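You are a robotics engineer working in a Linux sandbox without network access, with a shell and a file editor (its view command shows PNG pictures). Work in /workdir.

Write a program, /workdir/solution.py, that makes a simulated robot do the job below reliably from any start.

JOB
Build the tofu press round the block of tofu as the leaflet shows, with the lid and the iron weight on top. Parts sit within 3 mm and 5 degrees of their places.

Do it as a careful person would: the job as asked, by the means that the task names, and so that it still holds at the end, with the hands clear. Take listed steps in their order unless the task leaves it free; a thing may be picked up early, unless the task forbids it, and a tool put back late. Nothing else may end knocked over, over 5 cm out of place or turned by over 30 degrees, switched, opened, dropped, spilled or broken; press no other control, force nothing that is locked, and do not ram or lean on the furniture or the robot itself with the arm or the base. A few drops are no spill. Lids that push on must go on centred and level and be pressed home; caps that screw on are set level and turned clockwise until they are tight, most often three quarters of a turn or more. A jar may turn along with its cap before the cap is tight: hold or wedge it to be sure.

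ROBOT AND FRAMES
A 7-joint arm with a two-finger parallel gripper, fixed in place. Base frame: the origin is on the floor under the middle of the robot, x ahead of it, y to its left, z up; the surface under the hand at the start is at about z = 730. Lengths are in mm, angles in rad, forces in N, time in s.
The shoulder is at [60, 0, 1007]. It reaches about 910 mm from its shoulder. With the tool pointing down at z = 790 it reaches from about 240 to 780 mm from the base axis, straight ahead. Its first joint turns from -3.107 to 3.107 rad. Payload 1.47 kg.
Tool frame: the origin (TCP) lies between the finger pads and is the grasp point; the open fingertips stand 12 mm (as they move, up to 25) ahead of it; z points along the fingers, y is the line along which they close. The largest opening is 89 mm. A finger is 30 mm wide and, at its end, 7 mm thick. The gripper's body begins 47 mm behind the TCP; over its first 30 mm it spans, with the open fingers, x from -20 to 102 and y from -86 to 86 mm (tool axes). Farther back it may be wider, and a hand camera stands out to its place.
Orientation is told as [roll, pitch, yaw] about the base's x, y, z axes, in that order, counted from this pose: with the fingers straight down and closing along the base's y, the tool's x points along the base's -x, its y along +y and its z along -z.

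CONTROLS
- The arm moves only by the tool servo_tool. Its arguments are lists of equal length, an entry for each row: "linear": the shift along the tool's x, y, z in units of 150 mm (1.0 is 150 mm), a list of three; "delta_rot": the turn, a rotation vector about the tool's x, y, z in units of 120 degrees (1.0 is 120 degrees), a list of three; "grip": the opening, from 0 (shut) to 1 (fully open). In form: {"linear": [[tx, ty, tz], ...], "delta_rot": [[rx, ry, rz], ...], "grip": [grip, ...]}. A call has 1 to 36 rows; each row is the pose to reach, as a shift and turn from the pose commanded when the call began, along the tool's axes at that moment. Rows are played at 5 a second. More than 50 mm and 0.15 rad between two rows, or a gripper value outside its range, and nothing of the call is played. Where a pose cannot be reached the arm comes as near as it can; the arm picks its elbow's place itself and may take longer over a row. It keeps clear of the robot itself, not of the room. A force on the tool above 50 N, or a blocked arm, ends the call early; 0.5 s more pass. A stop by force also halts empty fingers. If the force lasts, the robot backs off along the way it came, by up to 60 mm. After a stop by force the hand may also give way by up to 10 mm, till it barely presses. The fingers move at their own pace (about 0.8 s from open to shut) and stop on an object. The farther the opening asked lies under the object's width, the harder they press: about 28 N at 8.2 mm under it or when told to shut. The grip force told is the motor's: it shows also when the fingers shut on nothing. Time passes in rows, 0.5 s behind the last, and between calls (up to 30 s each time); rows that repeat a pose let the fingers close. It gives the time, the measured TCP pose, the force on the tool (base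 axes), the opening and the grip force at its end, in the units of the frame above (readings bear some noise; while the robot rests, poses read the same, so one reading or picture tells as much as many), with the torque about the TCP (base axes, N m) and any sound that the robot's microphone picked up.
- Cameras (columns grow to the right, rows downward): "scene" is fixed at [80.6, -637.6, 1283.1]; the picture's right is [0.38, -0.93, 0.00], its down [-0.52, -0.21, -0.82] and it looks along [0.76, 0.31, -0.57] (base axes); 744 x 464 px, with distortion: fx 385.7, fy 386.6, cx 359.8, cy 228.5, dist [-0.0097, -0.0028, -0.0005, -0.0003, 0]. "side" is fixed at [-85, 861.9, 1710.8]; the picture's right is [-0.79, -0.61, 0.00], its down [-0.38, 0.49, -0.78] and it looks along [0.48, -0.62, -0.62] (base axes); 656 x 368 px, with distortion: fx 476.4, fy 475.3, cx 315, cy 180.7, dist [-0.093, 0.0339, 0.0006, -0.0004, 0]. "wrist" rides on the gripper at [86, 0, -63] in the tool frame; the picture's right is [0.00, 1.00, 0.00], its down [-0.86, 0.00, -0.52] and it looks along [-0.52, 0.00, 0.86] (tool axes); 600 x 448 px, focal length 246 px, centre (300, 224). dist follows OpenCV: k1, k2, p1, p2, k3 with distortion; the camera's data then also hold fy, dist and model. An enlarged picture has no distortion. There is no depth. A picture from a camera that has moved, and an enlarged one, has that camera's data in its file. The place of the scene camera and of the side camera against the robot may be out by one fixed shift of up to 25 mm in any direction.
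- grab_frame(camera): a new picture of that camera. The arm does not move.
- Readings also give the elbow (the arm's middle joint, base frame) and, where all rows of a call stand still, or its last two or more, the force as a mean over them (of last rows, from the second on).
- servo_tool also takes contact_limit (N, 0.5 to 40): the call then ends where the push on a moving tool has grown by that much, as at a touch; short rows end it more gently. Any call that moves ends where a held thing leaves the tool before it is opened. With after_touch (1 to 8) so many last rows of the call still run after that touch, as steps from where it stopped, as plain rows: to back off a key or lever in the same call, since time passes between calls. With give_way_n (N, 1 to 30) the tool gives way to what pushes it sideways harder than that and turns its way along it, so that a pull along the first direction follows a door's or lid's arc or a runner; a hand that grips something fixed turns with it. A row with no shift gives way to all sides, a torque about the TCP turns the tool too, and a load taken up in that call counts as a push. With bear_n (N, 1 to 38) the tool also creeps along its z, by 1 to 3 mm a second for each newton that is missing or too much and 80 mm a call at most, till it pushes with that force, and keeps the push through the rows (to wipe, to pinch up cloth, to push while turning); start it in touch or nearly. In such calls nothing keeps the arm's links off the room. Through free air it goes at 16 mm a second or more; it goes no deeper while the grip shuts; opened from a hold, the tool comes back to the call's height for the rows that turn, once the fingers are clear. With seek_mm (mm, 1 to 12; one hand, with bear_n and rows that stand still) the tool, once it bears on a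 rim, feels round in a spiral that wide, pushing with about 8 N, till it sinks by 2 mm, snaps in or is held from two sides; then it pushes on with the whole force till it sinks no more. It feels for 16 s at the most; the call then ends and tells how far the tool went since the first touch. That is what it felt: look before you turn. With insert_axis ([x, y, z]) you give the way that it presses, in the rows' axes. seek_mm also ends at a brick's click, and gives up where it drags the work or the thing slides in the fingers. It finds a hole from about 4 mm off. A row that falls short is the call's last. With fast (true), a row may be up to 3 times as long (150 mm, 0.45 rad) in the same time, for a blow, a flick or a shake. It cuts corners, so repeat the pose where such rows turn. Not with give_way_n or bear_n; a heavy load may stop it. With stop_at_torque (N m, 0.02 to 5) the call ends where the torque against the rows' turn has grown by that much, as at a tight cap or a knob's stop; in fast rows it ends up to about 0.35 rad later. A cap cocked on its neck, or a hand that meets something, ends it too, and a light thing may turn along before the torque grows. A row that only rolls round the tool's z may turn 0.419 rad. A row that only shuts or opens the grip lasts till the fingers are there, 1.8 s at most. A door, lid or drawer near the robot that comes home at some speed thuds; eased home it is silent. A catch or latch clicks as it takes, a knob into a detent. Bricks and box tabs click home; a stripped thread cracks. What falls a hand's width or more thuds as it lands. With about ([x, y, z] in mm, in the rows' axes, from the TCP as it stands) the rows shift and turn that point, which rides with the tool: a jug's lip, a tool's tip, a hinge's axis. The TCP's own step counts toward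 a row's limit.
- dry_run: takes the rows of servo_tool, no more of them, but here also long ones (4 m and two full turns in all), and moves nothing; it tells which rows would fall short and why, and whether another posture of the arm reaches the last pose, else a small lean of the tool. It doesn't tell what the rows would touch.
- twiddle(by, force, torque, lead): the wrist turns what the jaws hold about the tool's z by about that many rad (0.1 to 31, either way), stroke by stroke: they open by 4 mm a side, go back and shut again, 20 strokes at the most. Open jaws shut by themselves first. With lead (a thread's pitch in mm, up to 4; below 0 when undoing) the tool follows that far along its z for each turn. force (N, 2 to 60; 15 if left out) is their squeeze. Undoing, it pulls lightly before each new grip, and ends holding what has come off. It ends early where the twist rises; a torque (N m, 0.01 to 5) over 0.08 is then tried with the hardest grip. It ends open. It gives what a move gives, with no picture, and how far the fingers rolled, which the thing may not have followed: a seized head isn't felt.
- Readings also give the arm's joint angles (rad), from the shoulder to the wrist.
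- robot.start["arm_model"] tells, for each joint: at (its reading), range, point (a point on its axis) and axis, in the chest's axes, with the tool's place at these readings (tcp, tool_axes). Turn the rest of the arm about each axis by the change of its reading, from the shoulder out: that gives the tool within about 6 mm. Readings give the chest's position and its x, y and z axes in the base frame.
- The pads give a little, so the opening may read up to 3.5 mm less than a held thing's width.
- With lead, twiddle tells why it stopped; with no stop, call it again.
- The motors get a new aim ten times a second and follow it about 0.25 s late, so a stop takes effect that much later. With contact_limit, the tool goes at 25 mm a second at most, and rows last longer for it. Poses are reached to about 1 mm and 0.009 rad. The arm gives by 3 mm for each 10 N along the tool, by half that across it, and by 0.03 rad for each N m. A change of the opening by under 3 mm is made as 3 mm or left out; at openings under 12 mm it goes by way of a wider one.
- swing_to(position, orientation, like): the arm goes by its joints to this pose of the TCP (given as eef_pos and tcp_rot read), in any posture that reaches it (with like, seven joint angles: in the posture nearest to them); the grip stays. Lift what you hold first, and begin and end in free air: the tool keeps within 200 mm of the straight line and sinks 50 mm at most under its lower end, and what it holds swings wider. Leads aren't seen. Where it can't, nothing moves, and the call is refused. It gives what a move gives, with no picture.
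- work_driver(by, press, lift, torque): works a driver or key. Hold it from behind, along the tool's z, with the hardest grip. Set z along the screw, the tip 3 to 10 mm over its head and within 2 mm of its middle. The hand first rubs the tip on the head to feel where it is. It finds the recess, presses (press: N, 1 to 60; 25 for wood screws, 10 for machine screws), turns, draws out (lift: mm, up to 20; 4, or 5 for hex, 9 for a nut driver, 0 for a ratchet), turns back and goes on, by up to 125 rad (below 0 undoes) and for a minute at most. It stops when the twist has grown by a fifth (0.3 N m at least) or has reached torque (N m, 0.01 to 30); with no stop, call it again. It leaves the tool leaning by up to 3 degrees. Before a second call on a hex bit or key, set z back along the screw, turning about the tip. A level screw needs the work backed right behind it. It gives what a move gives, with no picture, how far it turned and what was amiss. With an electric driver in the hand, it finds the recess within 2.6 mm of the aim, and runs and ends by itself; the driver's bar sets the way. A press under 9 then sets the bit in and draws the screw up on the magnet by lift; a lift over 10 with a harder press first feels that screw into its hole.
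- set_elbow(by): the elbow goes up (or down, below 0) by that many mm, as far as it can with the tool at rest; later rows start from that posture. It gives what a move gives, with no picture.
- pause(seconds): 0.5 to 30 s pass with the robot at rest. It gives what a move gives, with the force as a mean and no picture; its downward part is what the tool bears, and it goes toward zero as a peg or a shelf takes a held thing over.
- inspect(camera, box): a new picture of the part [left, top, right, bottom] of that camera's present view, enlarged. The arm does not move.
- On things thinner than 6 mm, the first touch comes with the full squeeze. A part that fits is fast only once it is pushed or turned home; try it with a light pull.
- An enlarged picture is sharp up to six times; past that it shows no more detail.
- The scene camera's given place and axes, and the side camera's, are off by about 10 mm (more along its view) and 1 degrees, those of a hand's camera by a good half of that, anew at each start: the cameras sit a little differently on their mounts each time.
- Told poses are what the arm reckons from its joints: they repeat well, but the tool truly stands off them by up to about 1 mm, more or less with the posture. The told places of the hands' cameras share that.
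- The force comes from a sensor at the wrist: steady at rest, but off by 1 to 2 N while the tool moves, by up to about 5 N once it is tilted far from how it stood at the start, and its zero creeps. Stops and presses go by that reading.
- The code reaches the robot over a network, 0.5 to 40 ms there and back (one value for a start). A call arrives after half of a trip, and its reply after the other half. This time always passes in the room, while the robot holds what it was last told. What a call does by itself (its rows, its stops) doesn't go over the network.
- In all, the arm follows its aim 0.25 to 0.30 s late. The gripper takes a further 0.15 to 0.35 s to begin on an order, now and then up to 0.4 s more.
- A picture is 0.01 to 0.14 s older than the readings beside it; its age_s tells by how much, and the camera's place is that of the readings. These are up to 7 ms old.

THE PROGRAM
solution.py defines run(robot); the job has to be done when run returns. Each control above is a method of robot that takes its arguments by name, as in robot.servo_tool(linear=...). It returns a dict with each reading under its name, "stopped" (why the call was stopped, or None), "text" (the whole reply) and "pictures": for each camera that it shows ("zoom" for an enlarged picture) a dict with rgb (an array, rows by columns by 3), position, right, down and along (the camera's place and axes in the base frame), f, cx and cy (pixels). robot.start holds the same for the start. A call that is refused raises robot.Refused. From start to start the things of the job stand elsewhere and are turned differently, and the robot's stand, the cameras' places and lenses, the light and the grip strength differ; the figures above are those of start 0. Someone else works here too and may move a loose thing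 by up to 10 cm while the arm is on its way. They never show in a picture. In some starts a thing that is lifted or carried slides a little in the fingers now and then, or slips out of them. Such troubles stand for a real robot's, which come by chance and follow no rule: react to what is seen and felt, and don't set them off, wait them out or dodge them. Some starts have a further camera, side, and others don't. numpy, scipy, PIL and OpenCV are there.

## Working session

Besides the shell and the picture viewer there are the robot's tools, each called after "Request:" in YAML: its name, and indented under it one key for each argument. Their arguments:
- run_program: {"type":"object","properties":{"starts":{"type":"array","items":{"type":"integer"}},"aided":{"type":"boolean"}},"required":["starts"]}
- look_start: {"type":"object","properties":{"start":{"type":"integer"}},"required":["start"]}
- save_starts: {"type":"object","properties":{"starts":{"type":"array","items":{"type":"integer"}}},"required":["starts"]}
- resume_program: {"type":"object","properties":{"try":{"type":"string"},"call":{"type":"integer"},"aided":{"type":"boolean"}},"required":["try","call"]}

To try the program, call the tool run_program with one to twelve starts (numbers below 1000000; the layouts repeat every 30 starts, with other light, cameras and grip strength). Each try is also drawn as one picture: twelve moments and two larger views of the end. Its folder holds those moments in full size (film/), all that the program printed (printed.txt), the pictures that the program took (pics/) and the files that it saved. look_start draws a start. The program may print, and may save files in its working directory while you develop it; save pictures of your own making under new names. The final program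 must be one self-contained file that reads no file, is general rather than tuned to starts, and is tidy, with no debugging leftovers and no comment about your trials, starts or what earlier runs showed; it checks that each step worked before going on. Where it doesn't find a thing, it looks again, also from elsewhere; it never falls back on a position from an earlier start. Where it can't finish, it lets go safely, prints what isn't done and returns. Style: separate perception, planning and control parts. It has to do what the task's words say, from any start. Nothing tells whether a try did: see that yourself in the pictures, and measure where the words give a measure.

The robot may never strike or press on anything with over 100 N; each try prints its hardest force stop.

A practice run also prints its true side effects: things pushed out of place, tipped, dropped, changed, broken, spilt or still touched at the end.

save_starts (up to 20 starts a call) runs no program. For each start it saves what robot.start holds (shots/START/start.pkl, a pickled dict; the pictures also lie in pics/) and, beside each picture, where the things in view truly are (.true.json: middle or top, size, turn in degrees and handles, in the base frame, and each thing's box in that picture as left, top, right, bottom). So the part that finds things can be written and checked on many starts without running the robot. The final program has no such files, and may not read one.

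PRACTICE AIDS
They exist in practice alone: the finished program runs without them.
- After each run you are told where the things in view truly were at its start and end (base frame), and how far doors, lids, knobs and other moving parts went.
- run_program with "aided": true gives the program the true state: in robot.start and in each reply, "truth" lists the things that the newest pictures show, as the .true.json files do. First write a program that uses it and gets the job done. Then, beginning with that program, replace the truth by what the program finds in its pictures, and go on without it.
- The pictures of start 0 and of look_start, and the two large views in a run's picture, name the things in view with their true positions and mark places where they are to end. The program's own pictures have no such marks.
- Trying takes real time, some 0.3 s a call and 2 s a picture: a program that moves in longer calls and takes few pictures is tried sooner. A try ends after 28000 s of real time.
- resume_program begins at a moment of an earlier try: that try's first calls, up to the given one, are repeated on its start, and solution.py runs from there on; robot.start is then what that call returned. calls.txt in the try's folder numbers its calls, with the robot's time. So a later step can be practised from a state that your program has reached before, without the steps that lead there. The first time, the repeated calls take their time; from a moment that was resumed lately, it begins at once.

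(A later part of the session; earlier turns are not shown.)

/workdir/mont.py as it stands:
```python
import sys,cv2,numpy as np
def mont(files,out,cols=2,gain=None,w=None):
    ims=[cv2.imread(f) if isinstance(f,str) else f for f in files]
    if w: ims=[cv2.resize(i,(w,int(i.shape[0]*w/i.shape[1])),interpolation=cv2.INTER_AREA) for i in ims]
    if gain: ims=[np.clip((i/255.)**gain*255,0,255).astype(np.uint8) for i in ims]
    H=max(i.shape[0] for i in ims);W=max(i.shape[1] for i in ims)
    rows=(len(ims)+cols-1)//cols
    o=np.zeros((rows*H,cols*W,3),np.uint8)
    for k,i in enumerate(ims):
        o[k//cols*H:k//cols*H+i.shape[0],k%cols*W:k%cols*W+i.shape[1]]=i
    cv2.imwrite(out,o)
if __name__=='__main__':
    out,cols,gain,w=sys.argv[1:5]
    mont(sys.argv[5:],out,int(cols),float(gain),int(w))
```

Request:
run_program:
  starts: [93,100,104,105,106,107,108,109,120,121]
  aided: true

```text
start 93: the program ran to its end; ended at 591 s after 356 calls; force stops 0; side effects: none; picture: runs/054_start93/film.png
truly, at the start (base frame, mm): grooved stone slab middle [511.0, -15.0, 743.0], turned 173.0 degrees; firm tofu block middle [746.0, 31.0, 754.0], turned 111.0 degrees; long mould board middle [637.0, 244.0, 777.0], turned -115.0 degrees; short mould board middle [542.0, 288.0, 773.0], turned -115.0 degrees; long mould board middle [684.0, 223.0, 777.0], turned -115.0 degrees; short mould board middle [590.0, 266.0, 773.0], turned -115.0 degrees; pressing lid middle [842.0, -353.0, 765.0], turned -172.0 degrees; iron ring weight middle [664.0, -271.0, 745.0], turned 110.0 degrees; blue tofu plate middle [555.0, -240.0, 734.0], turned -90.0 degrees
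truly, at the end (base frame, mm): grooved stone slab middle [511.0, -15.0, 743.0], turned 173.0 degrees; firm tofu block middle [512.0, -15.0, 780.0], turned 173.0 degrees; long mould board middle [507.0, -51.0, 787.0], turned 173.0 degrees; short mould board middle [573.0, -22.0, 791.0], turned -97.0 degrees; long mould board middle [516.0, 22.0, 787.0], turned 173.0 degrees; short mould board middle [449.0, -7.0, 791.0], turned 83.0 degrees; pressing lid middle [511.0, -15.0, 839.0], turned 173.0 degrees; iron ring weight middle [512.0, -15.0, 831.0], turned -144.0 degrees; blue tofu plate middle [555.0, -240.0, 734.0], turned -90.0 degrees; board holder middle [613.0, 255.0, 740.0], turned -114.0 degrees; leaflet middle [921.0, -52.0, 863.0], turned -88.0 degrees
Trying again: a move was stopped in row 3: the held thing left the tool; the commanded pose is now the measured one.
FORCED DROP ('short board', 4) 0.67
Trying again: the short board slipped out of the fingers.
Done: the press is built, with the lid and the weight on top.

start 100: the program ran to its end; ended at 563 s after 349 calls; force stops 0; side effects: none; picture: runs/054_start100/film.png
truly, at the start (base frame, mm): grooved stone slab middle [540.0, 57.0, 743.0], turned 101.0 degrees; firm tofu block middle [736.0, 165.0, 754.0], turned 9.0 degrees; long mould board middle [548.0, 326.0, 777.0], turned -111.0 degrees; short mould board middle [451.0, 364.0, 773.0], turned -111.0 degrees; long mould board middle [597.0, 307.0, 777.0], turned -111.0 degrees; short mould board middle [500.0, 345.0, 773.0], turned -111.0 degrees; pressing lid middle [732.0, -82.0, 765.0], turned 138.0 degrees; iron ring weight middle [349.0, -49.0, 745.0], turned 89.0 degrees; blue tofu plate middle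 [555.0, -190.0, 734.0], turned -90.0 degrees
truly, at the end (base frame, mm): grooved stone slab middle [540.0, 57.0, 743.0], turned 101.0 degrees; firm tofu block middle [540.0, 57.0, 780.0], turned -79.0 degrees; long mould board middle [576.0, 64.0, 787.0], turned 100.0 degrees; short mould board middle [529.0, 118.0, 791.0], turned -170.0 degrees; long mould board middle [504.0, 51.0, 787.0], turned 100.0 degrees; short mould board middle [551.0, -5.0, 791.0], turned 10.0 degrees; pressing lid middle [540.0, 57.0, 839.0], turned 99.0 degrees; iron ring weight middle [540.0, 57.0, 831.0], turned 114.0 degrees; blue tofu plate middle [555.0, -190.0, 734.0], turned -90.0 degrees; board holder middle [526.0, 335.0, 740.0], turned -112.0 degrees; leaflet middle [953.0, 61.0, 863.0], turned -91.0 degrees
Trying again: the short board slipped out of the fingers.
Done: the press is built, with the lid and the weight on top.

start 104: the program ran to its end; ended at 522 s after 322 calls; force stops 0; side effects: none; picture: runs/054_start104/film.png
truly, at the start (base frame, mm): grooved stone slab middle [494.0, 100.0, 743.0], turned 30.0 degrees; firm tofu block middle [554.0, -172.0, 763.0], turned -39.0 degrees; long mould board middle [665.0, 353.0, 777.0], turned -79.0 degrees; short mould board middle [563.0, 333.0, 773.0], turned -79.0 degrees; long mould board middle [716.0, 364.0, 777.0], turned -79.0 degrees; short mould board middle [614.0, 343.0, 773.0], turned -79.0 degrees; pressing lid middle [750.0, -37.0, 765.0], turned -32.0 degrees; iron ring weight middle [703.0, -188.0, 745.0], turned 48.0 degrees; blue tofu plate middle [568.0, -122.0, 734.0], turned -91.0 degrees
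truly, at the end (base frame, mm): grooved stone slab middle [494.0, 100.0, 743.0], turned 30.0 degrees; firm tofu block middle [496.0, 100.0, 780.0], turned 30.0 degrees; long mould board middle [513.0, 69.0, 787.0], turned 30.0 degrees; short mould board middle [549.0, 131.0, 791.0], turned 120.0 degrees; long mould board middle [477.0, 132.0, 787.0], turned 30.0 degrees; short mould board middle [440.0, 69.0, 791.0], turned 120.0 degrees; pressing lid middle [495.0, 100.0, 839.0], turned 30.0 degrees; iron ring weight middle [494.0, 100.0, 831.0], turned 10.0 degrees; blue tofu plate middle [568.0, -122.0, 734.0], turned -91.0 degrees; board holder middle [639.0, 348.0, 740.0], turned -79.0 degrees
FORCED DROP ('tofu', 0) 0.75
Trying again: the tofu slipped out of the fingers.
Done: the press is built, with the lid and the weight on top.

start 105: the program ran to its end; ended at 625 s after 381 calls; force stops 0; side effects: none; picture: runs/054_start105/film.png
truly, at the start (base frame, mm): grooved stone slab middle [660.0, -35.0, 743.0], turned -149.0 degrees; firm tofu block middle [403.0, -244.0, 763.0], turned -157.0 degrees; long mould board middle [597.0, 202.0, 777.0], turned -91.0 degrees; short mould board middle [493.0, 204.0, 773.0], turned -91.0 degrees; long mould board middle [649.0, 201.0, 777.0], turned -91.0 degrees; short mould board middle [545.0, 203.0, 773.0], turned -91.0 degrees; pressing lid middle [749.0, -271.0, 765.0], turned 36.0 degrees; iron ring weight middle [578.0, -400.0, 745.0], turned -149.0 degrees; blue tofu plate middle [459.0, -210.0, 734.0], turned -93.0 degrees; board holder middle [571.0, 203.0, 740.0], turned -91.0 degrees
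truly, at the end (base frame, mm): grooved stone slab middle [660.0, -35.0, 743.0], turned -149.0 degrees; firm tofu block middle [661.0, -35.0, 780.0], turned -149.0 degrees; long mould board middle [679.0, -66.0, 787.0], turned -149.0 degrees; short mould board middle [714.0, -2.0, 791.0], turned 121.0 degrees; long mould board middle [641.0, -3.0, 787.0], turned -149.0 degrees; short mould board middle [606.0, -66.0, 791.0], turned 121.0 degrees; pressing lid middle [660.0, -34.0, 839.0], turned 30.0 degrees; iron ring weight middle [660.0, -34.0, 831.0], turned -163.0 degrees; leaflet middle [916.0, 39.0, 863.0], turned -95.0 degrees; board holder middle [571.0, 203.0, 740.0], turned -91.0 degrees; blue tofu plate middle [459.0, -210.0, 734.0], turned -93.0 degrees
FORCED DROP ('long board', 2) 0.37
Trying again: the long board slipped out of the fingers.
Done: the press is built, with the lid and the weight on top.

start 106: the program ran to its end; ended at 825 s after 492 calls; force stops 0; side effects: none; picture: runs/054_start106/film.png
truly, at the start (base frame, mm): grooved stone slab middle [532.0, 133.0, 743.0], turned 14.0 degrees; firm tofu block middle [535.0, -324.0, 754.0], turned 0.0 degrees; long mould board middle [571.0, 433.0, 777.0], turned -71.0 degrees; short mould board middle [473.0, 400.0, 773.0], turned -71.0 degrees; long mould board middle [621.0, 450.0, 777.0], turned -71.0 degrees; short mould board middle [522.0, 417.0, 773.0], turned -71.0 degrees; pressing lid middle [732.0, -130.0, 765.0], turned 165.0 degrees; iron ring weight middle [696.0, -16.0, 745.0], turned -170.0 degrees; blue tofu plate middle [555.0, -90.0, 734.0], turned -90.0 degrees
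truly, at the end (base frame, mm): grooved stone slab middle [532.0, 133.0, 743.0], turned 14.0 degrees; firm tofu block middle [533.0, 133.0, 780.0], turned 15.0 degrees; long mould board middle [523.0, 168.0, 787.0], turned 14.0 degrees; short mould board middle [593.0, 149.0, 791.0], turned -76.0 degrees; long mould board middle [541.0, 97.0, 787.0], turned 14.0 degrees; short mould board middle [471.0, 117.0, 791.0], turned 105.0 degrees; pressing lid middle [533.0, 134.0, 839.0], turned -167.0 degrees; iron ring weight middle [533.0, 134.0, 831.0], turned -62.0 degrees; blue tofu plate middle [555.0, -90.0, 734.0], turned -90.0 degrees; board holder middle [547.0, 425.0, 740.0], turned -71.0 degrees; leaflet middle [940.0, 195.0, 863.0], turned -91.0 degrees
Trying again: the long board slipped out of the fingers.
Trying again: the long board is not where it was.
FORCED DROP ('lid', 5) 0.41
Trying again: the lid slipped out of the fingers.
Done: the press is built, with the lid and the weight on top.

start 107: the program ran to its end; ended at 369 s after 200 calls; force stops 0; side effects: none; picture: runs/054_start107/film.png
truly, at the start (base frame, mm): grooved stone slab middle [505.0, 27.0, 743.0], turned 10.0 degrees; firm tofu block middle [336.0, -229.0, 759.0], turned -161.0 degrees; long mould board middle [698.0, 251.0, 777.0], turned -114.0 degrees; short mould board middle [604.0, 294.0, 773.0], turned -114.0 degrees; long mould board middle [746.0, 230.0, 777.0], turned -114.0 degrees; short mould board middle [651.0, 273.0, 773.0], turned -114.0 degrees; pressing lid middle [735.0, -188.0, 765.0], turned 176.0 degrees; iron ring weight middle [813.0, -351.0, 745.0], turned -90.0 degrees; blue tofu plate middle [425.0, -187.0, 734.0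], turned -84.0 degrees
truly, at the end (base frame, mm): grooved stone slab middle [505.0, 27.0, 743.0], turned 10.0 degrees; firm tofu block middle [506.0, 27.0, 780.0], turned -170.0 degrees; long mould board middle [497.0, 69.0, 787.0], turned -170.0 degrees; short mould board middle [604.0, 294.0, 773.0], turned -114.0 degrees; long mould board middle [617.0, 102.0, 754.0], turned -66.0 degrees; short mould board middle [651.0, 273.0, 773.0], turned -114.0 degrees; pressing lid middle [735.0, -188.0, 765.0], turned 176.0 degrees; iron ring weight middle [813.0, -351.0, 745.0], turned -90.0 degrees
FORCED DROP ('long board', 2) 0.59
Trying again: the long board slipped out of the fingers.
Not done, because the slab was not found. Not in place: long board, short board, short board, lid, ring weight

start 108: the program ran to its end; ended at 605 s after 359 calls; force stops 0; side effects: none; picture: runs/054_start108/film.png
truly, at the start (base frame, mm): grooved stone slab middle [636.0, 114.0, 743.0], turned -10.0 degrees; firm tofu block middle [853.0, -229.0, 754.0], turned -86.0 degrees; long mould board middle [542.0, 350.0, 777.0], turned -75.0 degrees; short mould board middle [442.0, 323.0, 773.0], turned -75.0 degrees; long mould board middle [593.0, 363.0, 777.0], turned -75.0 degrees; short mould board middle [492.0, 337.0, 773.0], turned -75.0 degrees; pressing lid middle [739.0, -100.0, 765.0], turned 123.0 degrees; iron ring weight middle [517.0, -317.0, 745.0], turned -93.0 degrees; board holder middle [517.0, 343.0, 740.0], turned -75.0 degrees; blue tofu plate middle [555.0, -140.0, 734.0], turned -90.0 degrees
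truly, at the end (base frame, mm): grooved stone slab middle [636.0, 114.0, 743.0], turned -10.0 degrees; firm tofu block middle [636.0, 113.0, 780.0], turned -10.0 degrees; long mould board middle [642.0, 150.0, 787.0], turned 170.0 degrees; short mould board middle [697.0, 104.0, 791.0], turned -100.0 degrees; long mould board middle [630.0, 78.0, 787.0], turned 170.0 degrees; short mould board middle [574.0, 125.0, 791.0], turned -100.0 degrees; pressing lid middle [636.0, 114.0, 839.0], turned 170.0 degrees; iron ring weight middle [636.0, 114.0, 831.0], turned 26.0 degrees; leaflet middle [935.0, 62.0, 863.0], turned -90.0 degrees; blue tofu plate middle [555.0, -140.0, 734.0], turned -90.0 degrees; board holder middle [514.0, 342.0, 740.0], turned -75.0 degrees
Trying again: the tofu lies farther off than it seemed.
FORCED DROP ('tofu', 0) 0.45
Trying again: the tofu slipped out of the fingers.
Done: the press is built, with the lid and the weight on top.

start 109: the program ran to its end; ended at 1531 s after 902 calls; force stops 0; side effects: none; picture: runs/054_start109/film.png
truly, at the start (base frame, mm): grooved stone slab middle [587.0, 53.0, 743.0], turned -132.0 degrees; firm tofu block middle [451.0, -150.0, 760.0], turned -151.0 degrees; long mould board middle [592.0, 324.0, 777.0], turned -118.0 degrees; short mould board middle [500.0, 373.0, 773.0], turned -118.0 degrees; long mould board middle [638.0, 300.0, 777.0], turned -118.0 degrees; short mould board middle [546.0, 348.0, 773.0], turned -118.0 degrees; pressing lid middle [751.0, -281.0, 765.0], turned 39.0 degrees; iron ring weight middle [616.0, -342.0, 745.0], turned 96.0 degrees; blue tofu plate middle [539.0, -178.0, 734.0], turned -83.0 degrees
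truly, at the end (base frame, mm): grooved stone slab middle [587.0, 53.0, 743.0], turned -132.0 degrees; firm tofu block middle [587.0, 53.0, 780.0], turned -132.0 degrees; long mould board middle [613.0, 28.0, 787.0], turned -132.0 degrees; short mould board middle [544.0, 6.0, 791.0], turned 137.0 degrees; long mould board middle [559.0, 77.0, 787.0], turned 48.0 degrees; short mould board middle [628.0, 99.0, 791.0], turned 138.0 degrees; pressing lid middle [586.0, 53.0, 839.0], turned 47.0 degrees; iron ring weight middle [586.0, 53.0, 831.0], turned 87.0 degrees; blue tofu plate middle [539.0, -178.0, 734.0], turned -83.0 degrees; leaflet middle [923.0, 16.0, 863.0], turned -94.0 degrees; board holder middle [569.0, 336.0, 740.0], turned -118.0 degrees
Trying again: the short board slipped out of the fingers.
Trying again: the long board slipped out of the fingers.
Trying again: the long board slipped out of the fingers.
Trying again: the long board does not sit in its place.
Trying again: the long board does not sit in its place.
Trying again: the short board slipped out of the fingers.
Done: the press is built, with the lid and the weight on top.

start 120: the program ran to its end; ended at 572 s after 281 calls; force stops 0; side effects: none; picture: runs/054_start120/film.png
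truly, at the start (base frame, mm): grooved stone slab middle [660.0, 30.0, 743.0], turned 66.0 degrees; firm tofu block middle [387.0, 31.0, 754.0], turned -17.0 degrees; long mould board middle [658.0, 294.0, 777.0], turned -121.0 degrees; short mould board middle [569.0, 347.0, 773.0], turned -121.0 degrees; long mould board middle [703.0, 268.0, 777.0], turned -121.0 degrees; short mould board middle [613.0, 320.0, 773.0], turned -121.0 degrees; pressing lid middle [682.0, -251.0, 765.0], turned -84.0 degrees; iron ring weight middle [601.0, -315.0, 745.0], turned 179.0 degrees; blue tofu plate middle [555.0, -190.0, 734.0], turned -90.0 degrees; board holder middle [636.0, 307.0, 740.0], turned -121.0 degrees
truly, at the end (base frame, mm): grooved stone slab middle [660.0, 30.0, 743.0], turned 66.0 degrees; firm tofu block middle [660.0, 30.0, 780.0], turned 66.0 degrees; long mould board middle [693.0, 16.0, 787.0], turned -114.0 degrees; short mould board middle [606.0, 338.0, 783.0], turned -122.0 degrees; long mould board middle [626.0, 46.0, 787.0], turned -114.0 degrees; short mould board middle [615.0, 319.0, 773.0], turned -122.0 degrees; pressing lid middle [682.0, -251.0, 765.0], turned -84.0 degrees; iron ring weight middle [601.0, -315.0, 745.0], turned 179.0 degrees
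FORCED DROP ('short board', 3) 0.11
Trying again: the short board slipped out of the fingers.
Trying again: the short board is not between the fingers.
Not done, because the short board was not found. Not in place: short board, short board, lid, ring weight

start 121: the program ran to its end; ended at 3466 s after 1535 calls; force stops 0; side effects: press side1 is still touched; picture: runs/054_start121/film.png
truly, at the start (base frame, mm): grooved stone slab middle [467.0, 138.0, 743.0], turned -108.0 degrees; firm tofu block middle [441.0, -81.0, 762.0], turned 147.0 degrees; long mould board middle [535.0, 436.0, 777.0], turned -61.0 degrees; short mould board middle [443.0, 386.0, 773.0], turned -61.0 degrees; long mould board middle [580.0, 461.0, 777.0], turned -61.0 degrees; short mould board middle [489.0, 411.0, 773.0], turned -61.0 degrees; pressing lid middle [751.0, -153.0, 765.0], turned 135.0 degrees; iron ring weight middle [657.0, 183.0, 745.0], turned -49.0 degrees; blue tofu plate middle [498.0, -111.0, 734.0], turned -87.0 degrees
truly, at the end (base frame, mm): grooved stone slab middle [467.0, 138.0, 743.0], turned -108.0 degrees; firm tofu block middle [467.0, 138.0, 780.0], turned -108.0 degrees; long mould board middle [566.0, 452.0, 782.0], turned -56.0 degrees; short mould board middle [467.0, 387.0, 773.0], turned -56.0 degrees; long mould board middle [603.0, 433.0, 873.0], turned -57.0 degrees; short mould board middle [510.0, 416.0, 773.0], turned -56.0 degrees; pressing lid middle [751.0, -153.0, 765.0], turned 135.0 degrees; iron ring weight middle [657.0, 183.0, 745.0], turned -49.0 degrees; board holder middle [532.0, 430.0, 740.0], turned -56.0 degrees; leaflet middle [901.0, 159.0, 863.0], turned -75.0 degrees
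e long board is not between the fingers.
Trying again: the long board is not between the fingers.
Trying again: the long board is not between the fingers.
Trying again: the long board is not between the fingers.
Trying again: the long board is not between the fingers.
Trying again: the long board is not between the fingers.
Trying again: the long board is not between the fingers.
Trying again: the long board is not between the fingers.
Trying again: the long board is not between the fingers.
Trying again: the long board is not between the fingers.
Trying again: the long board is not between the fingers.
Trying again: the long board is not between the fingers.
Trying again: the long board is not between the fingers.
Trying again: the long board is not between the fingers.
Trying again: the long board is not between the fingers.
Trying again: the long board is not between the fingers.
Trying again: the long board is not between the fingers.
Trying again: the long board is not between the fingers.
Trying again: the long board is not between the fingers.
Trying again: the long board is not between the fingers.
Trying again: the long board is not between the fingers.
Trying again: the long board is not between the fingers.
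Trying again: the long board is not between the fingers.
Trying again: the long board is not between the fingers.
Trying again: the long board is not between the fingers.
Trying again: the long board is not between the fingers.
Trying again: the long board is not between the fingers.
Trying again: the long board is not between the fingers.
Trying again: the long board is not between the fingers.
Trying again: the long board is not between the fingers.
Trying again: the long board is not between the fingers.
Trying again: the long board is not between the fingers.
Trying again: the long board is not between the fingers.
Trying again: the long board is not between the fingers.
Trying again: the long board is not between the fingers.
Trying again: the long board is not between the fingers.
Trying again: the long board is not between the fingers.
Trying again: the long board is not between the fingers.
Trying again: the long board is not between the fingers.
Trying again: the long board is not between the fingers.
Trying again: the long board is not between the fingers.
Trying again: the long board is not between the fingers.
Not done, because too many tries failed. Not in place: long board, long board, short board, short board, lid, ring weight
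```

```bash
cd /workdir; ./sm 054_start121 | cut -c1-140 | head -24; ./sm 054_start107 054_start120 | grep -v forget_kn | cut -c1-140
```

```text
== 054_start121
> survey 
> take tofu insert w56.0 grasp (0.0 0.0 -16.4 | 0.0 0.0 0.0) spare 95 [435.6 -81.3 787.0]
  HOME seat tofu True (0.0 0.4 -0.8 | 0.0 0.1 0.0)
> take long board insert w9.0 grasp (-20.0 0.0 9.3 | 0.0 0.0 0.0) spare 73 [534.3 434.4 815.8]
   #81 r10  t144.9 pos [524.4 452.5 877.1] F [ 0.   0.  -0.5] w 0.0 gf 22.6 stopped in row 5: the held thing left the tool; the commanded po
> take_stock long board
> views_round long board
> survey long board
> take long board insert w9.0 grasp (-20.0 0.0 9.3 | 0.0 0.0 0.0)(0.0 6.8 0.1 | -5.0 0.0 0.0) spare 22 [588.6 464.7 816.2]
! Trouble in take the long board is not between the fingers
> take_stock long board
> views_round long board
> take long board insert w9.0 grasp (20.0 -0.0 9.3 | 0.0 0.0 180.0)(0.0 9.5 -0.0 | -7.0 0.0 0.0) spare 20 [588.4 464.9 816.3]
! Trouble in take the long board is not between the fingers
> take_stock long board
> views_round long board
> take long board insert w9.0 grasp (16.7 -0.0 11.8 | -23.4 0.0 178.4)(0.0 6.8 0.1 | -5.0 0.0 0.0) spare 24 [588.6 465.3 816.4]
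! Trouble in take the long board is not between the fingers
> take_stock long board
> views_round long board
> take long board insert w9.0 grasp (0.0 0.0 9.3 | 0.0 0.0 180.0)(0.0 9.5 -0.0 | -7.0 0.0 0.0) spare 23 [588.4 465.3 816.4]
! Trouble in take the long board is not between the fingers
> take_stock long board
== 054_start107
> survey 
> take tofu insert w56.0 grasp (0.0 0.0 -16.4 | 0.0 0.0 180.0) spare 71 [334.1 -230.6 782.2]
  HOME seat tofu True (0.5 -0.1 -0.7 | -0.0 -0.0 -0.3)
> take long board insert w9.0 grasp (-20.0 0.0 9.3 | 0.0 0.0 0.0) spare 21 [697.9 251.4 815.2]
   #96 r24 {'bear_n': 2.5} t172.4 pos [517.3  66.7 834.7] F [-2.  -1.8  3.7] w 8.7 gf 21.1  
  HOME seat long board True (0.5 -0.2 0.0 | -0.3 0.2 -0.2)
> take long board insert w9.0 grasp (30.0 -0.0 9.3 | 0.0 0.0 180.0) spare 19 [745.4 230.1 815.2]
! FORCED DROP ('long board', 2) 0.521705951934377
! Trouble in insert the long board slipped out of the fingers
> take_stock long board
> views_round long board
> survey long board
> survey long board
> survey long board
! Trouble in take_stock the slab was not found
> give_up long board
real 496.564443874359
== 054_start120
> survey 
> take tofu insert w56.0 grasp (0.0 0.0 -16.4 | 0.0 0.0 0.0) spare 71 [385.9 31.0 777.3]
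  HOME seat tofu True (-0.2 1.1 -2.0 | 0.1 0.1 0.2)
> take long board insert w9.0 grasp (-20.0 0.0 9.3 | 0.0 0.0 0.0) spare 39 [657.3 293.4 814.6]
  HOME seat long board True (-0.3 0.0 -0.2 | 0.0 0.2 -0.0)
> take long board insert w9.0 grasp (-18.9 0.0 10.3 | 0.0 5.0 0.0) spare 29 [702.0 266.9 814.6]
  HOME seat long board True (-0.2 0.5 -1.2 | 0.0 0.1 0.2)
> take short board insert w9.0 grasp (0.0 0.0 9.3 | 0.0 0.0 0.0) spare 107 [567.9 346.5 806.6]
! FORCED DROP ('short board', 3) 0.156922544649049
! Trouble in insert the short board slipped out of the fingers
> take_stock short board
> views_round short board
> survey short board
> take short board insert w9.0 grasp (0.0 0.0 9.3 | 0.0 0.0 0.0)(0.0 6.1 0.1 | -5.0 0.0 0.0) spare 65 [605.8 337.2 819.5]
! Trouble in take the short board is not between the fingers
> take_stock short board
> views_round short board
> survey short board
> survey short board
> survey short board
! Trouble in take_stock the short board was not found
> give_up short board
real 769.418172454834
```

View /workdir/runs/054_start121/film.png

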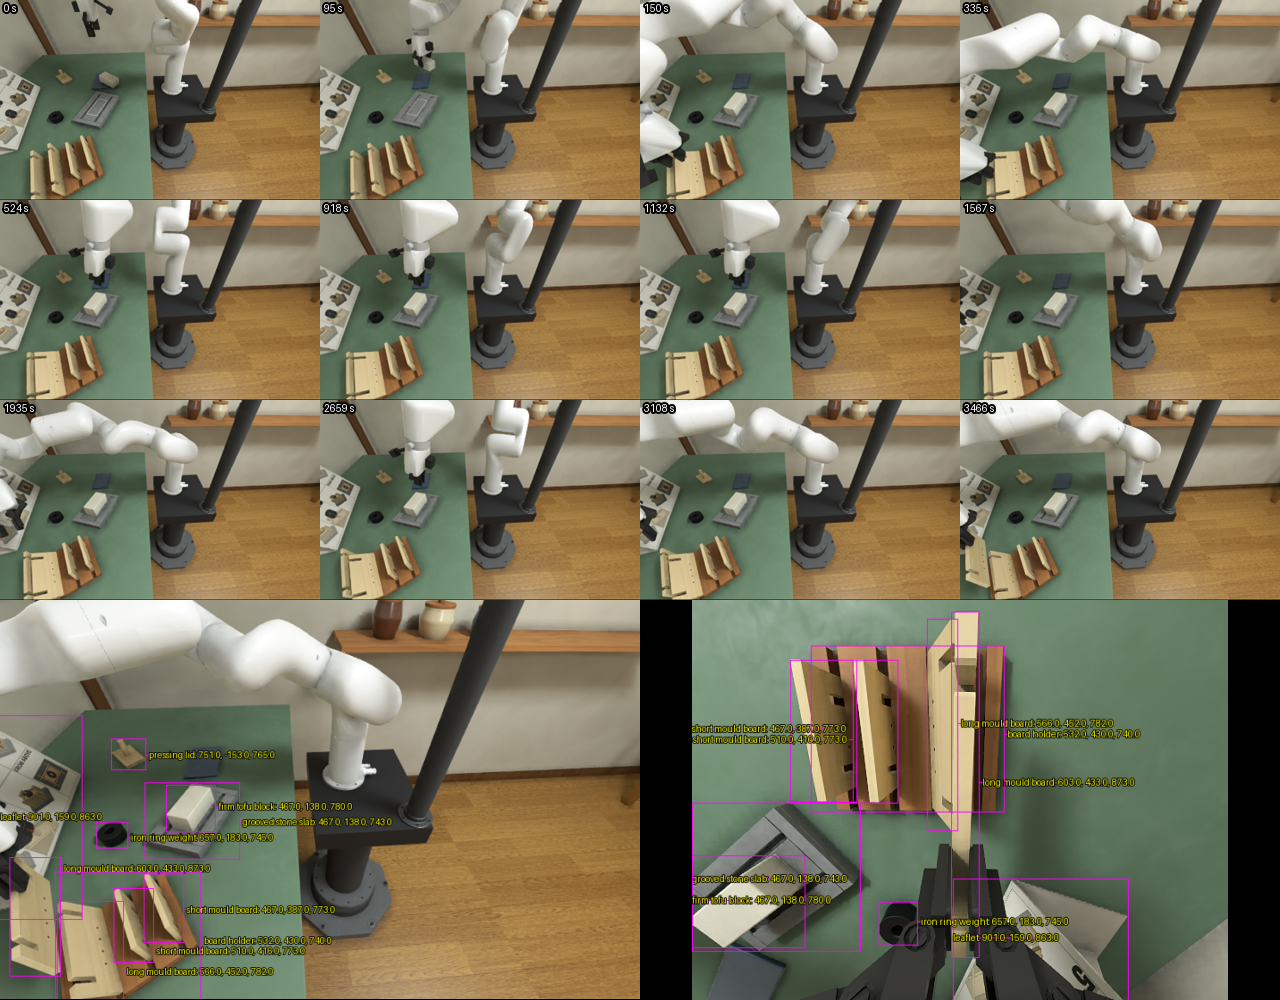

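```bash
cd /workdir; ./cl 054_start121 81 135 f | grep -v "search\|sight_slab" | cut -c1-175 | head -60; grep -A12 "^> take long" runs/054_start121/log.txt | grep "rows 2 " | grep -o "w [0-9.]* gf [0-9.]*" | awk '{print $2}' | tr '\n' ' ' | cut -c1-400
```

```text
 #81 r10 t144.9 pos [524.4 452.5 877.1] F [ 0. 0. -0.5] w 0.0 gf 22.6 stopped in row 5: the held thing left the tool 
> recover long board
 #83 r2 t147.7 pos [524.5 452.6 877.1] F [ 0. 0.1 -0.3] w 20.8 gf 0.1 
 #84 r11 cl10.0 t150.4 pos [524.4 452.8 917. ] F [ 0. 0.2 -0.2] w 20.8 gf 0.1 
> take_stock long board
> views_round long board
 #85 r3 t151.6 pos [523.8 452.6 951.3] F [ 0.1 0.2 -0.3] w 20.8 gf 0.1 
 #86 r28 t157.8 pos [ 543.8 427.2 1033.7] F [ 0. 0. -0.3] w 14.0 gf 0.1 
 TRUTH long mould board [555.0, 450.0, 775.0] -61.0 tilt 45
 #89 r15 t162.7 pos [ 542.7 442.3 1034.5] F [ 0.1 -0.2 -0.3] w 14.0 gf 0.0 
 #92 r15 t167.6 pos [ 528. 445.6 1032.9] F [ 0.1 0.2 -0.2] w 14.0 gf 0.0 
 fit181 forget_moved rack sc 0.56 n 356 [510.87 422.41 749.84] yaw -61.70 tilt 0.00 d (-0.53 -0.34 0.04 | -0.00 0.00 -0.03)
 fit182 track long board sc 0.38 n 434 [580.36 462.36 807.18] yaw -61.55 tilt 3.87 d (-2.72 1.79 -8.63 | 3.76 -0.93 0.15)
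 fit183 track long board sc 0.35 n 414 [580.58 462.19 807.68] yaw -61.72 tilt 0.05 d (-2.47 1.90 -8.13 | 0.04 -0.03 -0.05)
 fit184 track long board sc 0.17 n 541 [533.29 433.38 860.94] yaw -61.42 tilt 1.22 d (1.16 -0.62 -7.09 | -0.09 -1.28 0.25)
 fit185 track long board sc 0.16 n 536 [533.28 433.70 862.84] yaw -61.42 tilt 0.09 d (0.86 -0.48 -5.20 | 0.09 -0.01 0.24)
 fit186 track short board sc 0.70 n 306 [487.78 410.13 808.22] yaw -61.84 tilt 0.77 d (-0.68 -0.49 0.42 | 0.76 0.08 -0.17)
 fit187 track short board sc 0.69 n 306 [487.96 410.29 808.64] yaw -61.80 tilt 0.08 d (-0.73 -0.26 0.84 | 0.08 -0.01 -0.13)
 fit188 track short board sc 0.67 n 332 [442.59 385.66 808.62] yaw -61.65 tilt 0.18 d (-0.58 0.12 0.81 | -0.03 -0.18 0.02)
 fit189 track short board sc 0.67 n 332 [442.56 385.57 808.49] yaw -61.72 tilt 0.02 d (-0.52 0.05 0.69 | 0.00 -0.02 -0.05)
 fit232 track long board sc 0.38 n 669 [592.02 467.65 809.12] yaw 118.17 tilt 60.69 d (-1.79 5.32 1.85 | -5.16 -5.86 -0.41)
 fit233 track long board sc 0.35 n 547 [535.46 437.50 768.95] yaw 118.46 tilt 127.42 d (4.70 5.09 -5.20 | -13.21 5.11 1.46)
 fit276 track long board sc 0.38 n 669 [592.02 467.65 809.12] yaw 118.17 tilt 60.69 d (-1.79 5.32 1.85 | -5.16 -5.86 -0.41)
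 fit277 track long board sc 0.35 n 547 [535.46 437.50 768.95] yaw 118.46 tilt 127.42 d (4.70 5.09 -5.20 | -13.21 5.11 1.46)
> survey long board
 #95 r3 t181.2 pos [ 512.3 430.7 1099.5] F [ 0. 0.3 -0.1] w 14.0 gf 0.0 
 #96 r26 t187.0 pos [ 583.5 64.3 1052.2] F [ 0.1 0.4 -0.3] w 14.0 gf 0.1 
 #97 r7 t189.8 pos [ 601.5 -29.8 1040.4] F [-0.1 0.1 -0.3] w 14.0 gf 0.1 
 #100 r12 t194.1 pos [ 601.9 -329.2 1040.4] F [ 0.1 0.3 -0.4] w 14.0 gf 0.1 
 #103 r27 t201.4 pos [ 601.8 -258.7 1040.4] F [ 0.2 0.3 -0.7] w 14.0 gf 0.0 
 #104 r4 t202.8 pos [ 601.3 -249.5 1040.9] F [ 0.1 0.1 -0.3] w 14.0 gf 0.1 
 #107 r12 t207.1 pos [ 600.9 30.6 1040.2] F [ 0.2 0.2 -0.3] w 14.0 gf 0.1 
 #110 r12 t212.2 pos [ 599.7 330.2 1039.3] F [-0.1 0.2 -0.4] w 14.0 gf 0.1 
 #113 r27 t219.4 pos [ 600.5 259.3 1040.1] F [ 0.1 0.3 -0.4] w 14.0 gf 0.0 
 #114 r4 t220.8 pos [ 600.8 249.7 1039.9] F [ 0.2 0.2 -0.5] w 14.0 gf 0.0 
 fit320 track long board sc 0.35 n 903 [593.28 468.67 806.64] yaw 118.32 tilt 64.03 d (1.62 -0.13 1.91 | -0.12 -1.73 -0.98)
 fit321 track long board sc 0.29 n 787 [531.87 435.61 771.40] yaw 118.38 tilt 119.70 d (3.77 1.45 -1.80 | -3.84 1.72 0.90)
 fit322 track long board sc 0.63 n 601 [588.66 464.71 816.23] yaw 118.36 tilt 6.33 d (-0.17 -0.09 0.10 | 6.35 -0.21 -0.09)
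 fit323 track long board sc 0.58 n 563 [588.54 464.79 816.10] yaw 118.47 tilt 0.04 d (-0.03 -0.01 -0.04 | -0.02 -0.04 0.00)
 fit324 track long board sc 0.58 n 362 [589.26 464.49 739.06] yaw 118.48 tilt 179.38 d (-0.70 0.47 -0.93 | -0.50 -0.36 -0.02)
 fit367 track long board sc 0.68 n 806 [579.13 461.80 802.85] yaw 118.37 tilt 45.88 d (-2.28 1.53 0.64 | -3.12 -3.22 0.03)
 fit368 track long board sc 0.44 n 515 [529.45 434.67 744.22] yaw 118.30 tilt 139.58 d (2.28 5.57 2.42 | -8.57 3.20 0.24)
 fit369 track long board sc 0.68 n 799 [579.12 461.80 802.82] yaw 118.34 tilt 45.86 d (0.00 -0.01 -0.02 | -0.02 -0.03 -0.00)
 fit370 track long board sc 0.39 n 475 [528.60 434.32 747.57] yaw 118.31 tilt 133.49 d (0.08 -0.36 1.77 | 0.63 0.20 -0.13)
SNAP 116
 #117 r12 t254.5 pos [403.1 157.7 943.9] F [-0.2 0.2 -0.5] w 14.0 gf 0.1 
 fit371 track_press press sc 0.86 n 202 [465.42 137.32 756.59] yaw 71.41 tilt 0.03 d (0.15 -0.01 -0.02 | -0.02 -0.02 0.04) true [467.0, 138.0, 743.0] -108.0 top 756.0
 fit372 track_slab slab sc 0.84 n 109 [465.46 137.33 756.76] yaw 71.41 tilt 0.01 d (0.02 -0.04 0.17 | -0.01 0.00 -0.00) true [467.0, 138.0, 743.0] -108.0 top 756.0
 fit373 tofu_miss tofu sc 0.95 n 76 [465.85 137.19 804.19] yaw -108.47 tilt 0.02 d (0.01 0.02 -0.40 | -0.02 -0.01 -0.01) true [467.0, 138.0, 780.0] -108.0 top 804.0
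 TOFU [ 0.4 -0.14 0. ] [0. 0.]
> take long board insert w9.0 grasp (-20.00 0.00 9.32 | 0.00 0.00 0.00)(0.00 6.82 0.10 | -5.00 0.00 0.00) spare 22 [588.66 464.71 816.23] yaw 118.36 tilt 6.33
 #120 r14 t264.6 pos [588.6 440.2 945.6] F [ 0.1 0.3 -0.5] w 36.0 gf 0.1 
 fit374 track long board sc 0.89 n 125 [588.63 465.36 816.41] yaw 118.36 tilt 8.45 d (0.59 -0.25 0.20 | 2.11 0.81 -0.11) true [584.0, 463.0, 777.0] -61.0 top 816.0
 #123 r5 t267.6 pos [594. 445.1 877.1] F [ 0. 0.1 -0.5] w 36.0 gf 0.0 
 fit375 track long board sc 0.85 n 124 [588.81 465.90 815.77] yaw 118.46 tilt 8.39 d (0.40 -0.50 -0.56 | -0.05 -0.25 0.14) true [584.0, 463.0, 777.0] -61.0 top 816.0
 #126 r13 cl3.0 t272.9 pos [593. 445.8 825.9] F [ 0. 0.4 -0.7] w 36.0 gf 0.1 
 #127 r2 t278.7 pos [591.8 445.3 827.9] F [-0.5 -0.5 3.1] w 19.2 gf 27.5 
 #128 r2 t279.6 pos [591.8 445.3 828. ] F [-0.6 -0.6 3.1] w 19.2 gf 27.8 
! Trouble in take the long board is not between the fingers
> recover long board
8.8 20.8 19.2 19.2 21.2 20.0 20.0 21.6 18.4 18.4 21.6 19.2 19.2 21.2 19.6 19.6 20.8 18.4 18.4 21.2 18.8 18.8 20.8 19.2 19.2 21.6 18.4 18.4 21.2 19.2 19.2 20.8 19.2 19.2 20.8 17.6 17.6 20.8 18.4 18.4 20.8 19.6 19.6 22.0 19.6 19.6 21.6 18.8 18.4 21.6 18.8 18.8 20.8 19.2 19.2 21.2 18.0 18.0 21.2 18.8 18.8 20.8 20.0 20.0 21.2 20.0 20.0 21.2 21.6 21.6 21.2 23.2 23.2 22.8 18.0 18.0 21.2 19.2 19.2 21.2 1
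```

```bash
cd /workdir; cat dev/last.py; cat dev/t40.py; cat dev/mkres.py dev/cont.py
```

```text
exec(open('/workdir/dev/lib.py').read())
# last.py RUN:IDX ... raw pictures
ims=[]
for a in sys.argv[1:]:
    run,idx=a.split(':');P,F=load2(run)
    for i in idx.split(','): ims.append(draw(P[int(i)]['view'],None,[]))
    del P,F
mont(ims,'pics/sf.png',2 if len(ims)<5 else 3)
from lib import *
import pickle
def scene_of(run,snap):
    S=dict(pickle.load(open(f'/workdir/runs/{run}/snaps.pkl','rb')))[int(snap)]
    A=lambda a:None if a is None else np.array(a)
    sc=Scene()
    sc.mount,sc.slab,sc.table,sc.rack,sc.leaflet,sc.grey=A(S['mount']),A(S['slab']),S['table'],A(S['rack']),A(S['leaflet']),A(S['grey'])
    sc.spots=[(r,A(p)) for r,p in S['spots']]
    for p,(pose,k) in zip(sc.parts,S['parts']): p.pose=A(pose);p.place=None if k is None else p.places[k]
    return sc,Planner(sc,Kinematics({'arm_model':S['model'],'chest position':np.array(S['chest'])}))
if __name__=='__main__':
  for a in sys.argv[1:]:
    sc,pl=scene_of(*a.split(':'));part=sc.loose()[0];t=time.time()
    c,g,p=pl.plan(part);print(a,part.name,show(part.pose),c,p,g and (g.width,untwist(g.pose)),time.time()-t)
    if g is None: t=time.time();print(pl.best_shove(part),time.time()-t)
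    elif p==REST: r=pl.best_rest(part,g,g.pose);print(r[0],show(r[1]))
"""mkres.py RUN:SNAP ... : writes dev/res_state.py with the scenes as they were at those calls, and resumed_job()"""
import pickle,sys,re
SS=[]
for a in sys.argv[1:]:
    run,snap=a.split(':');S=dict(pickle.load(open(f'/workdir/runs/{run}/snaps.pkl','rb')))[int(snap)]
    for l in open(f'/workdir/runs/{run}/log.txt'):
        m=re.match(r'\s+#(\d+) .* pos \[([^\]]*)\]',l)
        if m and int(m[1])<=int(snap): S['pos']=[float(x) for x in m[2].split()]
    SS.append(S)
open('/workdir/dev/res_state.py','w').write('\nSTATES=%r\n'%SS+'''
def resumed_job(robot):
    A=lambda a:None if a is None else np.array(a)
    start=dict(robot.pause(seconds=.5));S=min(STATES,key=lambda S:np.linalg.norm(np.subtract(S['pos'],start['eef_pos'])))
    start['pictures']=robot.grab_frame(camera='wrist')['pictures'];start['arm_model']=S['model'];start['chest position']=S['chest']
    rec=Rec(robot);rec.start=start;rec.width=start['width'];job=Job(rec);sc=job.scene
    sc.mount,sc.slab,sc.table,sc.rack,sc.leaflet,sc.grey=A(S['mount']),A(S['slab']),S['table'],A(S['rack']),A(S['leaflet']),A(S['grey'])
    sc.spots=[(r,A(p)) for r,p in S['spots']]
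    for p,(pose,k) in zip(sc.parts,S['parts']): p.pose=A(pose);p.place=None if k is None else p.places[k]
    job.surveyed=True;job.arm.opening=S['opening']
    return job
def dump():
    open('log.txt','w').write('\\n'.join(_LOG));pickle.dump(dict(pics=_PICS,fits=_FITS),open('log.pkl','wb'));pickle.dump(_SNAPS,open('snaps.pkl','wb'))
''')

def run(robot):
    job=resumed_job(robot)
    try:
        job.part=job.scene.loose()[0];p=job.part.pose;job.part.pose=None;job.take_stock(p)
        job.build();print('Done')
    except (Stuck,Trouble) as e: job.give_up();print('Not done',e)
    except Exception: L(traceback.format_exc());print(traceback.format_exc()[-600:])
    finally: dump()
```

```bash
cd /workdir; grep -n -A400 "FORCED DROP" runs/054_start107/log.txt | grep -E "press|slab|TRUTH|^[0-9]+-> " | cut -c1-150 | head -14; echo; grep -n -A900 "not between" runs/054_start120/log.txt | grep -E "fit[0-9]+ .*(short|rack)|TRUTH|^[0-9]+-> " | sed -E 's/ d \([^)]*\)//' | cut -c1-130 | head -24; PYTHONPATH=$PYTHONPATH:/workdir python3 dev/last.py 054_start107:-21,-19 054_start120:-21,-19
```

```text
175-> recover long board
178-> take_stock long board
179-> views_round long board
181-   TRUTH long mould board [617.0, 102.0, 754.0] -66.0 tilt 66
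184-  fit233 track_press press sc 0.40 n 757 [505.63 25.73 755.50] yaw 9.72 tilt 0.16 d (0.41 -0.87 -0.33 | -0.13 0.05 -0.22) 
185-  fit234 track_slab slab sc 0.55 n 170 [505.41 25.59 755.59] yaw 9.88 tilt 0.03 d (0.16 -0.96 -0.25 | 0.02 0.02 -0.06) 
204-> survey long board
215-> survey long board
225-> survey long board
235-! Trouble in take_stock the slab was not found
236-! Trouble in recover the slab was not found
237-> give_up long board

293-> recover short board
296-> take_stock short board
297-> views_round short board
302-  fit351 forget_moved rack sc 0.80 n 540 [633.08 307.54 748.75] yaw -121.64 tilt 0.00 
303-  fit352 track short board sc 0.33 n 239 [614.55 318.58 809.85] yaw -118.38 tilt 2.88 
304-  fit353 track short board sc 0.30 n 240 [614.27 319.39 808.82] yaw -118.69 tilt 0.04 
305-  fit354 track short board sc 0.46 n 370 [607.69 337.40 836.16] yaw -121.51 tilt 6.73 
306-  fit384 search short board sc 0.95 n 43 [647.44 267.33 726.76] yaw -121.92 tilt 106.05 
307-  fit386 search short board sc 0.75 n 42 [553.63 250.43 746.57] yaw -31.35 tilt 70.16 
308-  fit397 track short board sc 0.39 n 479 [627.59 324.71 811.91] yaw 58.32 tilt 69.90 
309-  fit398 track short board sc 0.31 n 493 [571.76 359.33 787.96] yaw 58.33 tilt 110.20 
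310-  fit428 search short board sc 0.95 n 43 [647.44 267.33 726.76] yaw -121.92 tilt 106.05 
311-  fit430 search short board sc 0.75 n 42 [553.63 250.43 746.57] yaw -31.35 tilt 70.16 
312-  fit441 track short board sc 0.39 n 479 [627.59 324.71 811.91] yaw 58.32 tilt 69.90 
313-  fit442 track short board sc 0.31 n 493 [571.76 359.33 787.96] yaw 58.33 tilt 110.20 
318-> survey short board
329-  fit476 search short board sc 0.56 n 140 [552.44 250.99 745.33] yaw -32.01 tilt 76.06 
330-  fit478 search short board sc 0.63 n 107 [618.58 209.83 744.77] yaw -31.61 tilt 76.73 
331-  fit487 track short board sc 0.30 n 895 [584.22 351.29 761.06] yaw -122.07 tilt 135.28 
332-  fit488 track short board sc 0.43 n 851 [625.80 325.38 810.72] yaw -121.63 tilt 44.46 
333-  fit520 search short board sc 0.56 n 140 [552.44 250.99 745.33] yaw -32.01 tilt 76.06 
334-  fit522 search short board sc 0.63 n 107 [618.58 209.83 744.77] yaw -31.61 tilt 76.73 
335-  fit531 track short board sc 0.30 n 895 [584.22 351.29 761.06] yaw -122.07 tilt 135.28 
336-  fit532 track short board sc 0.43 n 851 [625.80 325.38 810.72] yaw -121.63 tilt 44.46 
```

View /workdir/pics/sf.png

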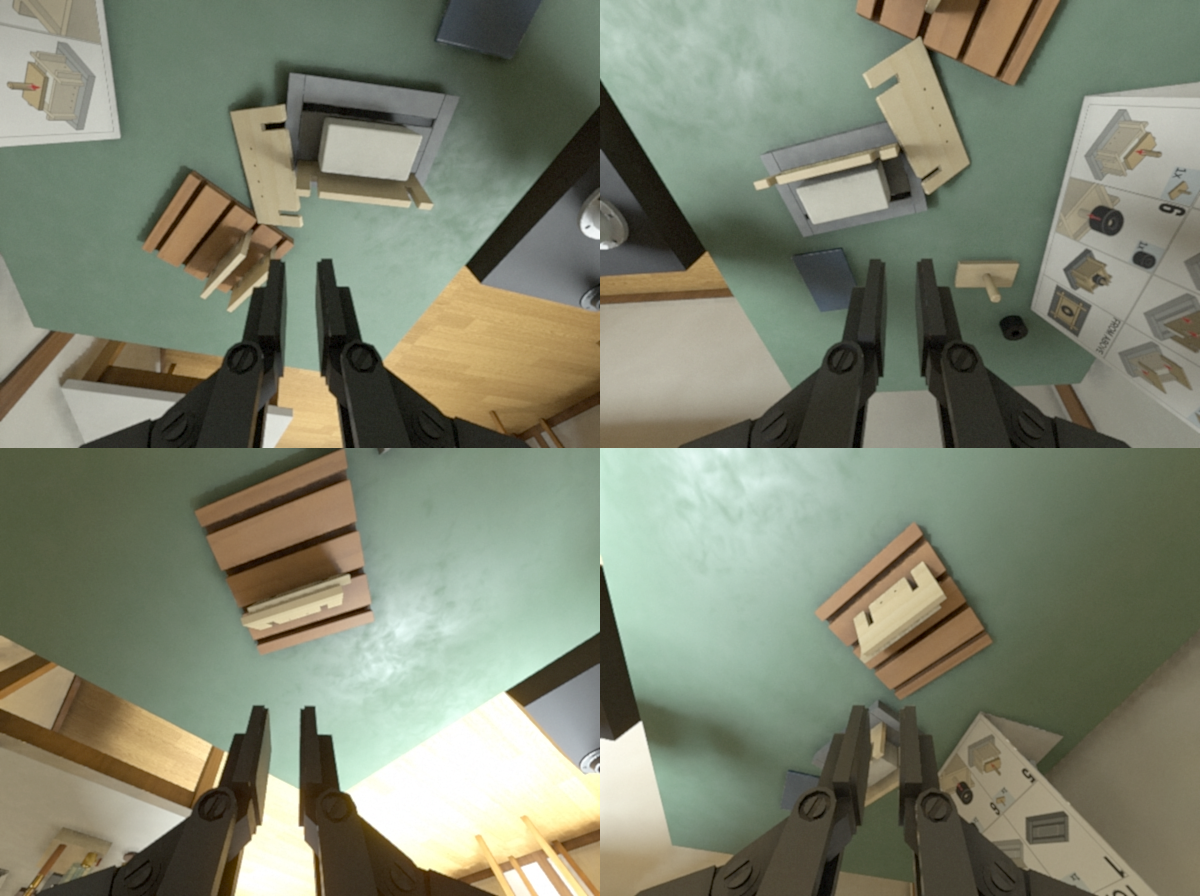

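```bash
cd /workdir; cat dev/lib.py | head -40; grep -h -A60 "AS IF MOVED slab" runs/050_start9[35678]/log.txt | grep -E "track_slab|track_press" | awk '{print $2,$5,$7}' | tr '\n' ';' | cut -c1-700; echo; grep -B16 -m1 "not between" runs/054_start120/log.txt | grep -E "fit|rows 2" | sed -E 's/ d \([^)]*\)//' | cut -c1-170
```

```text
import glob,pickle,sys,time
for _f in sorted(glob.glob('/workdir/parts/[1-6]*.py')): exec(compile(open(_f).read(),_f,'exec'))
from mont import mont
np.set_printoptions(precision=3,suppress=True,linewidth=200)
def draw(view,mount,items,blockers=(),k=1,gam=.7):
    im=cv2.resize((255*(view.rgb[...,::-1]/255.)**gam).astype(np.uint8),None,fx=k,fy=k,interpolation=cv2.INTER_CUBIC)
    for shape,pose in items:
        e=Edges(view,mount,shape,pose,blockers)
        if len(e)<1: continue
        e.search(1.5);m,s=e.misses(mount,pose,1.2)
        for p,q in zip(e.pixels,s):
            cv2.circle(im,tuple(np.round(((p+.5)*k-.5)*16).astype(int).tolist()),16,(255,0,0) if q>.5 else (0,0,255),-1,cv2.LINE_AA,4)
    return im
def show(T): return '[%.2f %.2f %.2f] yaw %.2f tilt %.2f'%(*T[:3,3],np.degrees(yaw_of(T)),np.degrees(tilt_of(T)))
def edge_stats(shape,pose,views,mount,blockers=()):
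    """mean outward miss per straight edge group"""
    out={}
    for v in views:
        e=Edges(v,mount,shape,pose,blockers)
        if len(e)<6: continue
        e.search(2);m,s=e.misses(mount,pose,1.0);J=e.jacobian(mount,pose)[:,:3]
        for p,mm,ss,j in zip(e.points,m,s,J):
            if ss<.2: continue
            i=np.argmin(np.linalg.norm(shape.samples[:,:3]-p,axis=1));t=abs(shape.samples[i,3:6]);q=abs(shape.samples[i,:3])
            if max(t)>.99999 and shape is not RING and np.hypot(*q[:2])>12:
                ax=int(np.argmax(t));key=tuple('*' if a==ax else round(float(q[a]),1) for a in range(3));d=np.sign(p)*(np.arange(3)!=ax)*[1,1,0]
            else: key=('r',round(float(np.hypot(*q[:2])),1),round(float(q[2]),1) if t[2]<.5 else '*');d=p*[1,1,0]
            out.setdefault(key,[]).append(mm*np.sign(j@d))
    for k,v in sorted(out.items(),key=str): print('   ',k,len(v),'%.2f +- %.2f'%(np.median(v),np.std(v)))
def load(run):
    L=pickle.load(open(glob.glob(f'/workdir/runs/{run}/log.pkl')[-1],'rb'))
    for l in L:
        l['pic']['rgb']=cv2.imdecode(l['pic'].pop('png'),1);l['view']=View(l['pic'],l['width'])
    return L
def truths(L):
    T={}
    for l in L:
        g={}
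        for t in l['truth'] or []: g.setdefault(t['name'].split()[0],[]).append(t)
        for k,v in g.items():
track_press 0.17 133;track_press 0.14 1711;track_slab 0.14 114;track_press 0.82 112;track_press 0.79 208;track_press 0.78 277;track_press 0.13 553;track_press 0.10 1563;track_slab 0.10 95;track_press 0.72 559;track_press 0.71 462;track_press 0.69 332;track_press 0.69 335;track_press 0.71 338;track_press 0.68 336;track_press 0.20 86;track_press 0.10 811;track_slab 0.10 819;track_press 0.91 89;track_press 0.91 72;track_press 0.78 29;track_press 0.81 33;track_press 0.88 76;track_press 0.85 202;track_slab 0.92 108;track_press 0.17 319;track_press 0.12 926;track_slab 0.15 89;track_press 0.79 324;track_press 0.78 317;track_press 0.77 295;track_press 0.74 204;track_press 0.78 363;track_press 0.16 2

  fit344 track_press press sc 0.79 n 486 [658.75 29.71 755.50] yaw 66.03 tilt 0.05 true [660.0, 30.0, 743.0] 66.0 top 756.0
  fit345 track_slab slab sc 0.90 n 46 [658.68 29.62 755.66] yaw 66.07 tilt 0.00 true [660.0, 30.0, 743.0] 66.0 top 756.0
  fit346 tofu_miss tofu sc 0.96 n 76 [659.23 29.99 802.97] yaw -113.64 tilt 0.07 true [660.0, 30.0, 780.0] 66.0 top 804.0
  fit347 track short board sc 0.95 n 79 [604.80 337.10 815.43] yaw -122.07 tilt 7.58 true [613.0, 320.0, 773.0] -121.0 top 808.0
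  fit348 track short board sc 0.85 n 91 [605.47 337.38 818.18] yaw -122.33 tilt 0.01 true [613.0, 320.0, 773.0] -121.0 top 808.0
  fit349 track short board sc 0.69 n 89 [604.52 337.07 817.54] yaw -121.84 tilt 10.64 true [613.0, 320.0, 773.0] -121.0 top 808.0
  fit350 track short board sc 0.52 n 188 [605.84 337.48 820.02] yaw -122.47 tilt 9.67 true [613.0, 320.0, 773.0] -121.0 top 808.0
   #203 servo rows 2  t367.5 pos [613.6 332.9 829.5] F [0.1 0.  2.4] w 18.8 gf 27.8   err (0.20 -0.20 -1.33 | -0.23 -0.13 -0.34)
   #204 servo rows 2  t368.5 pos [613.6 332.9 829.4] F [0.  0.1 2.5] w 18.8 gf 28.4   err (0.20 -0.17 -1.24 | -0.23 -0.13 -0.34)
```

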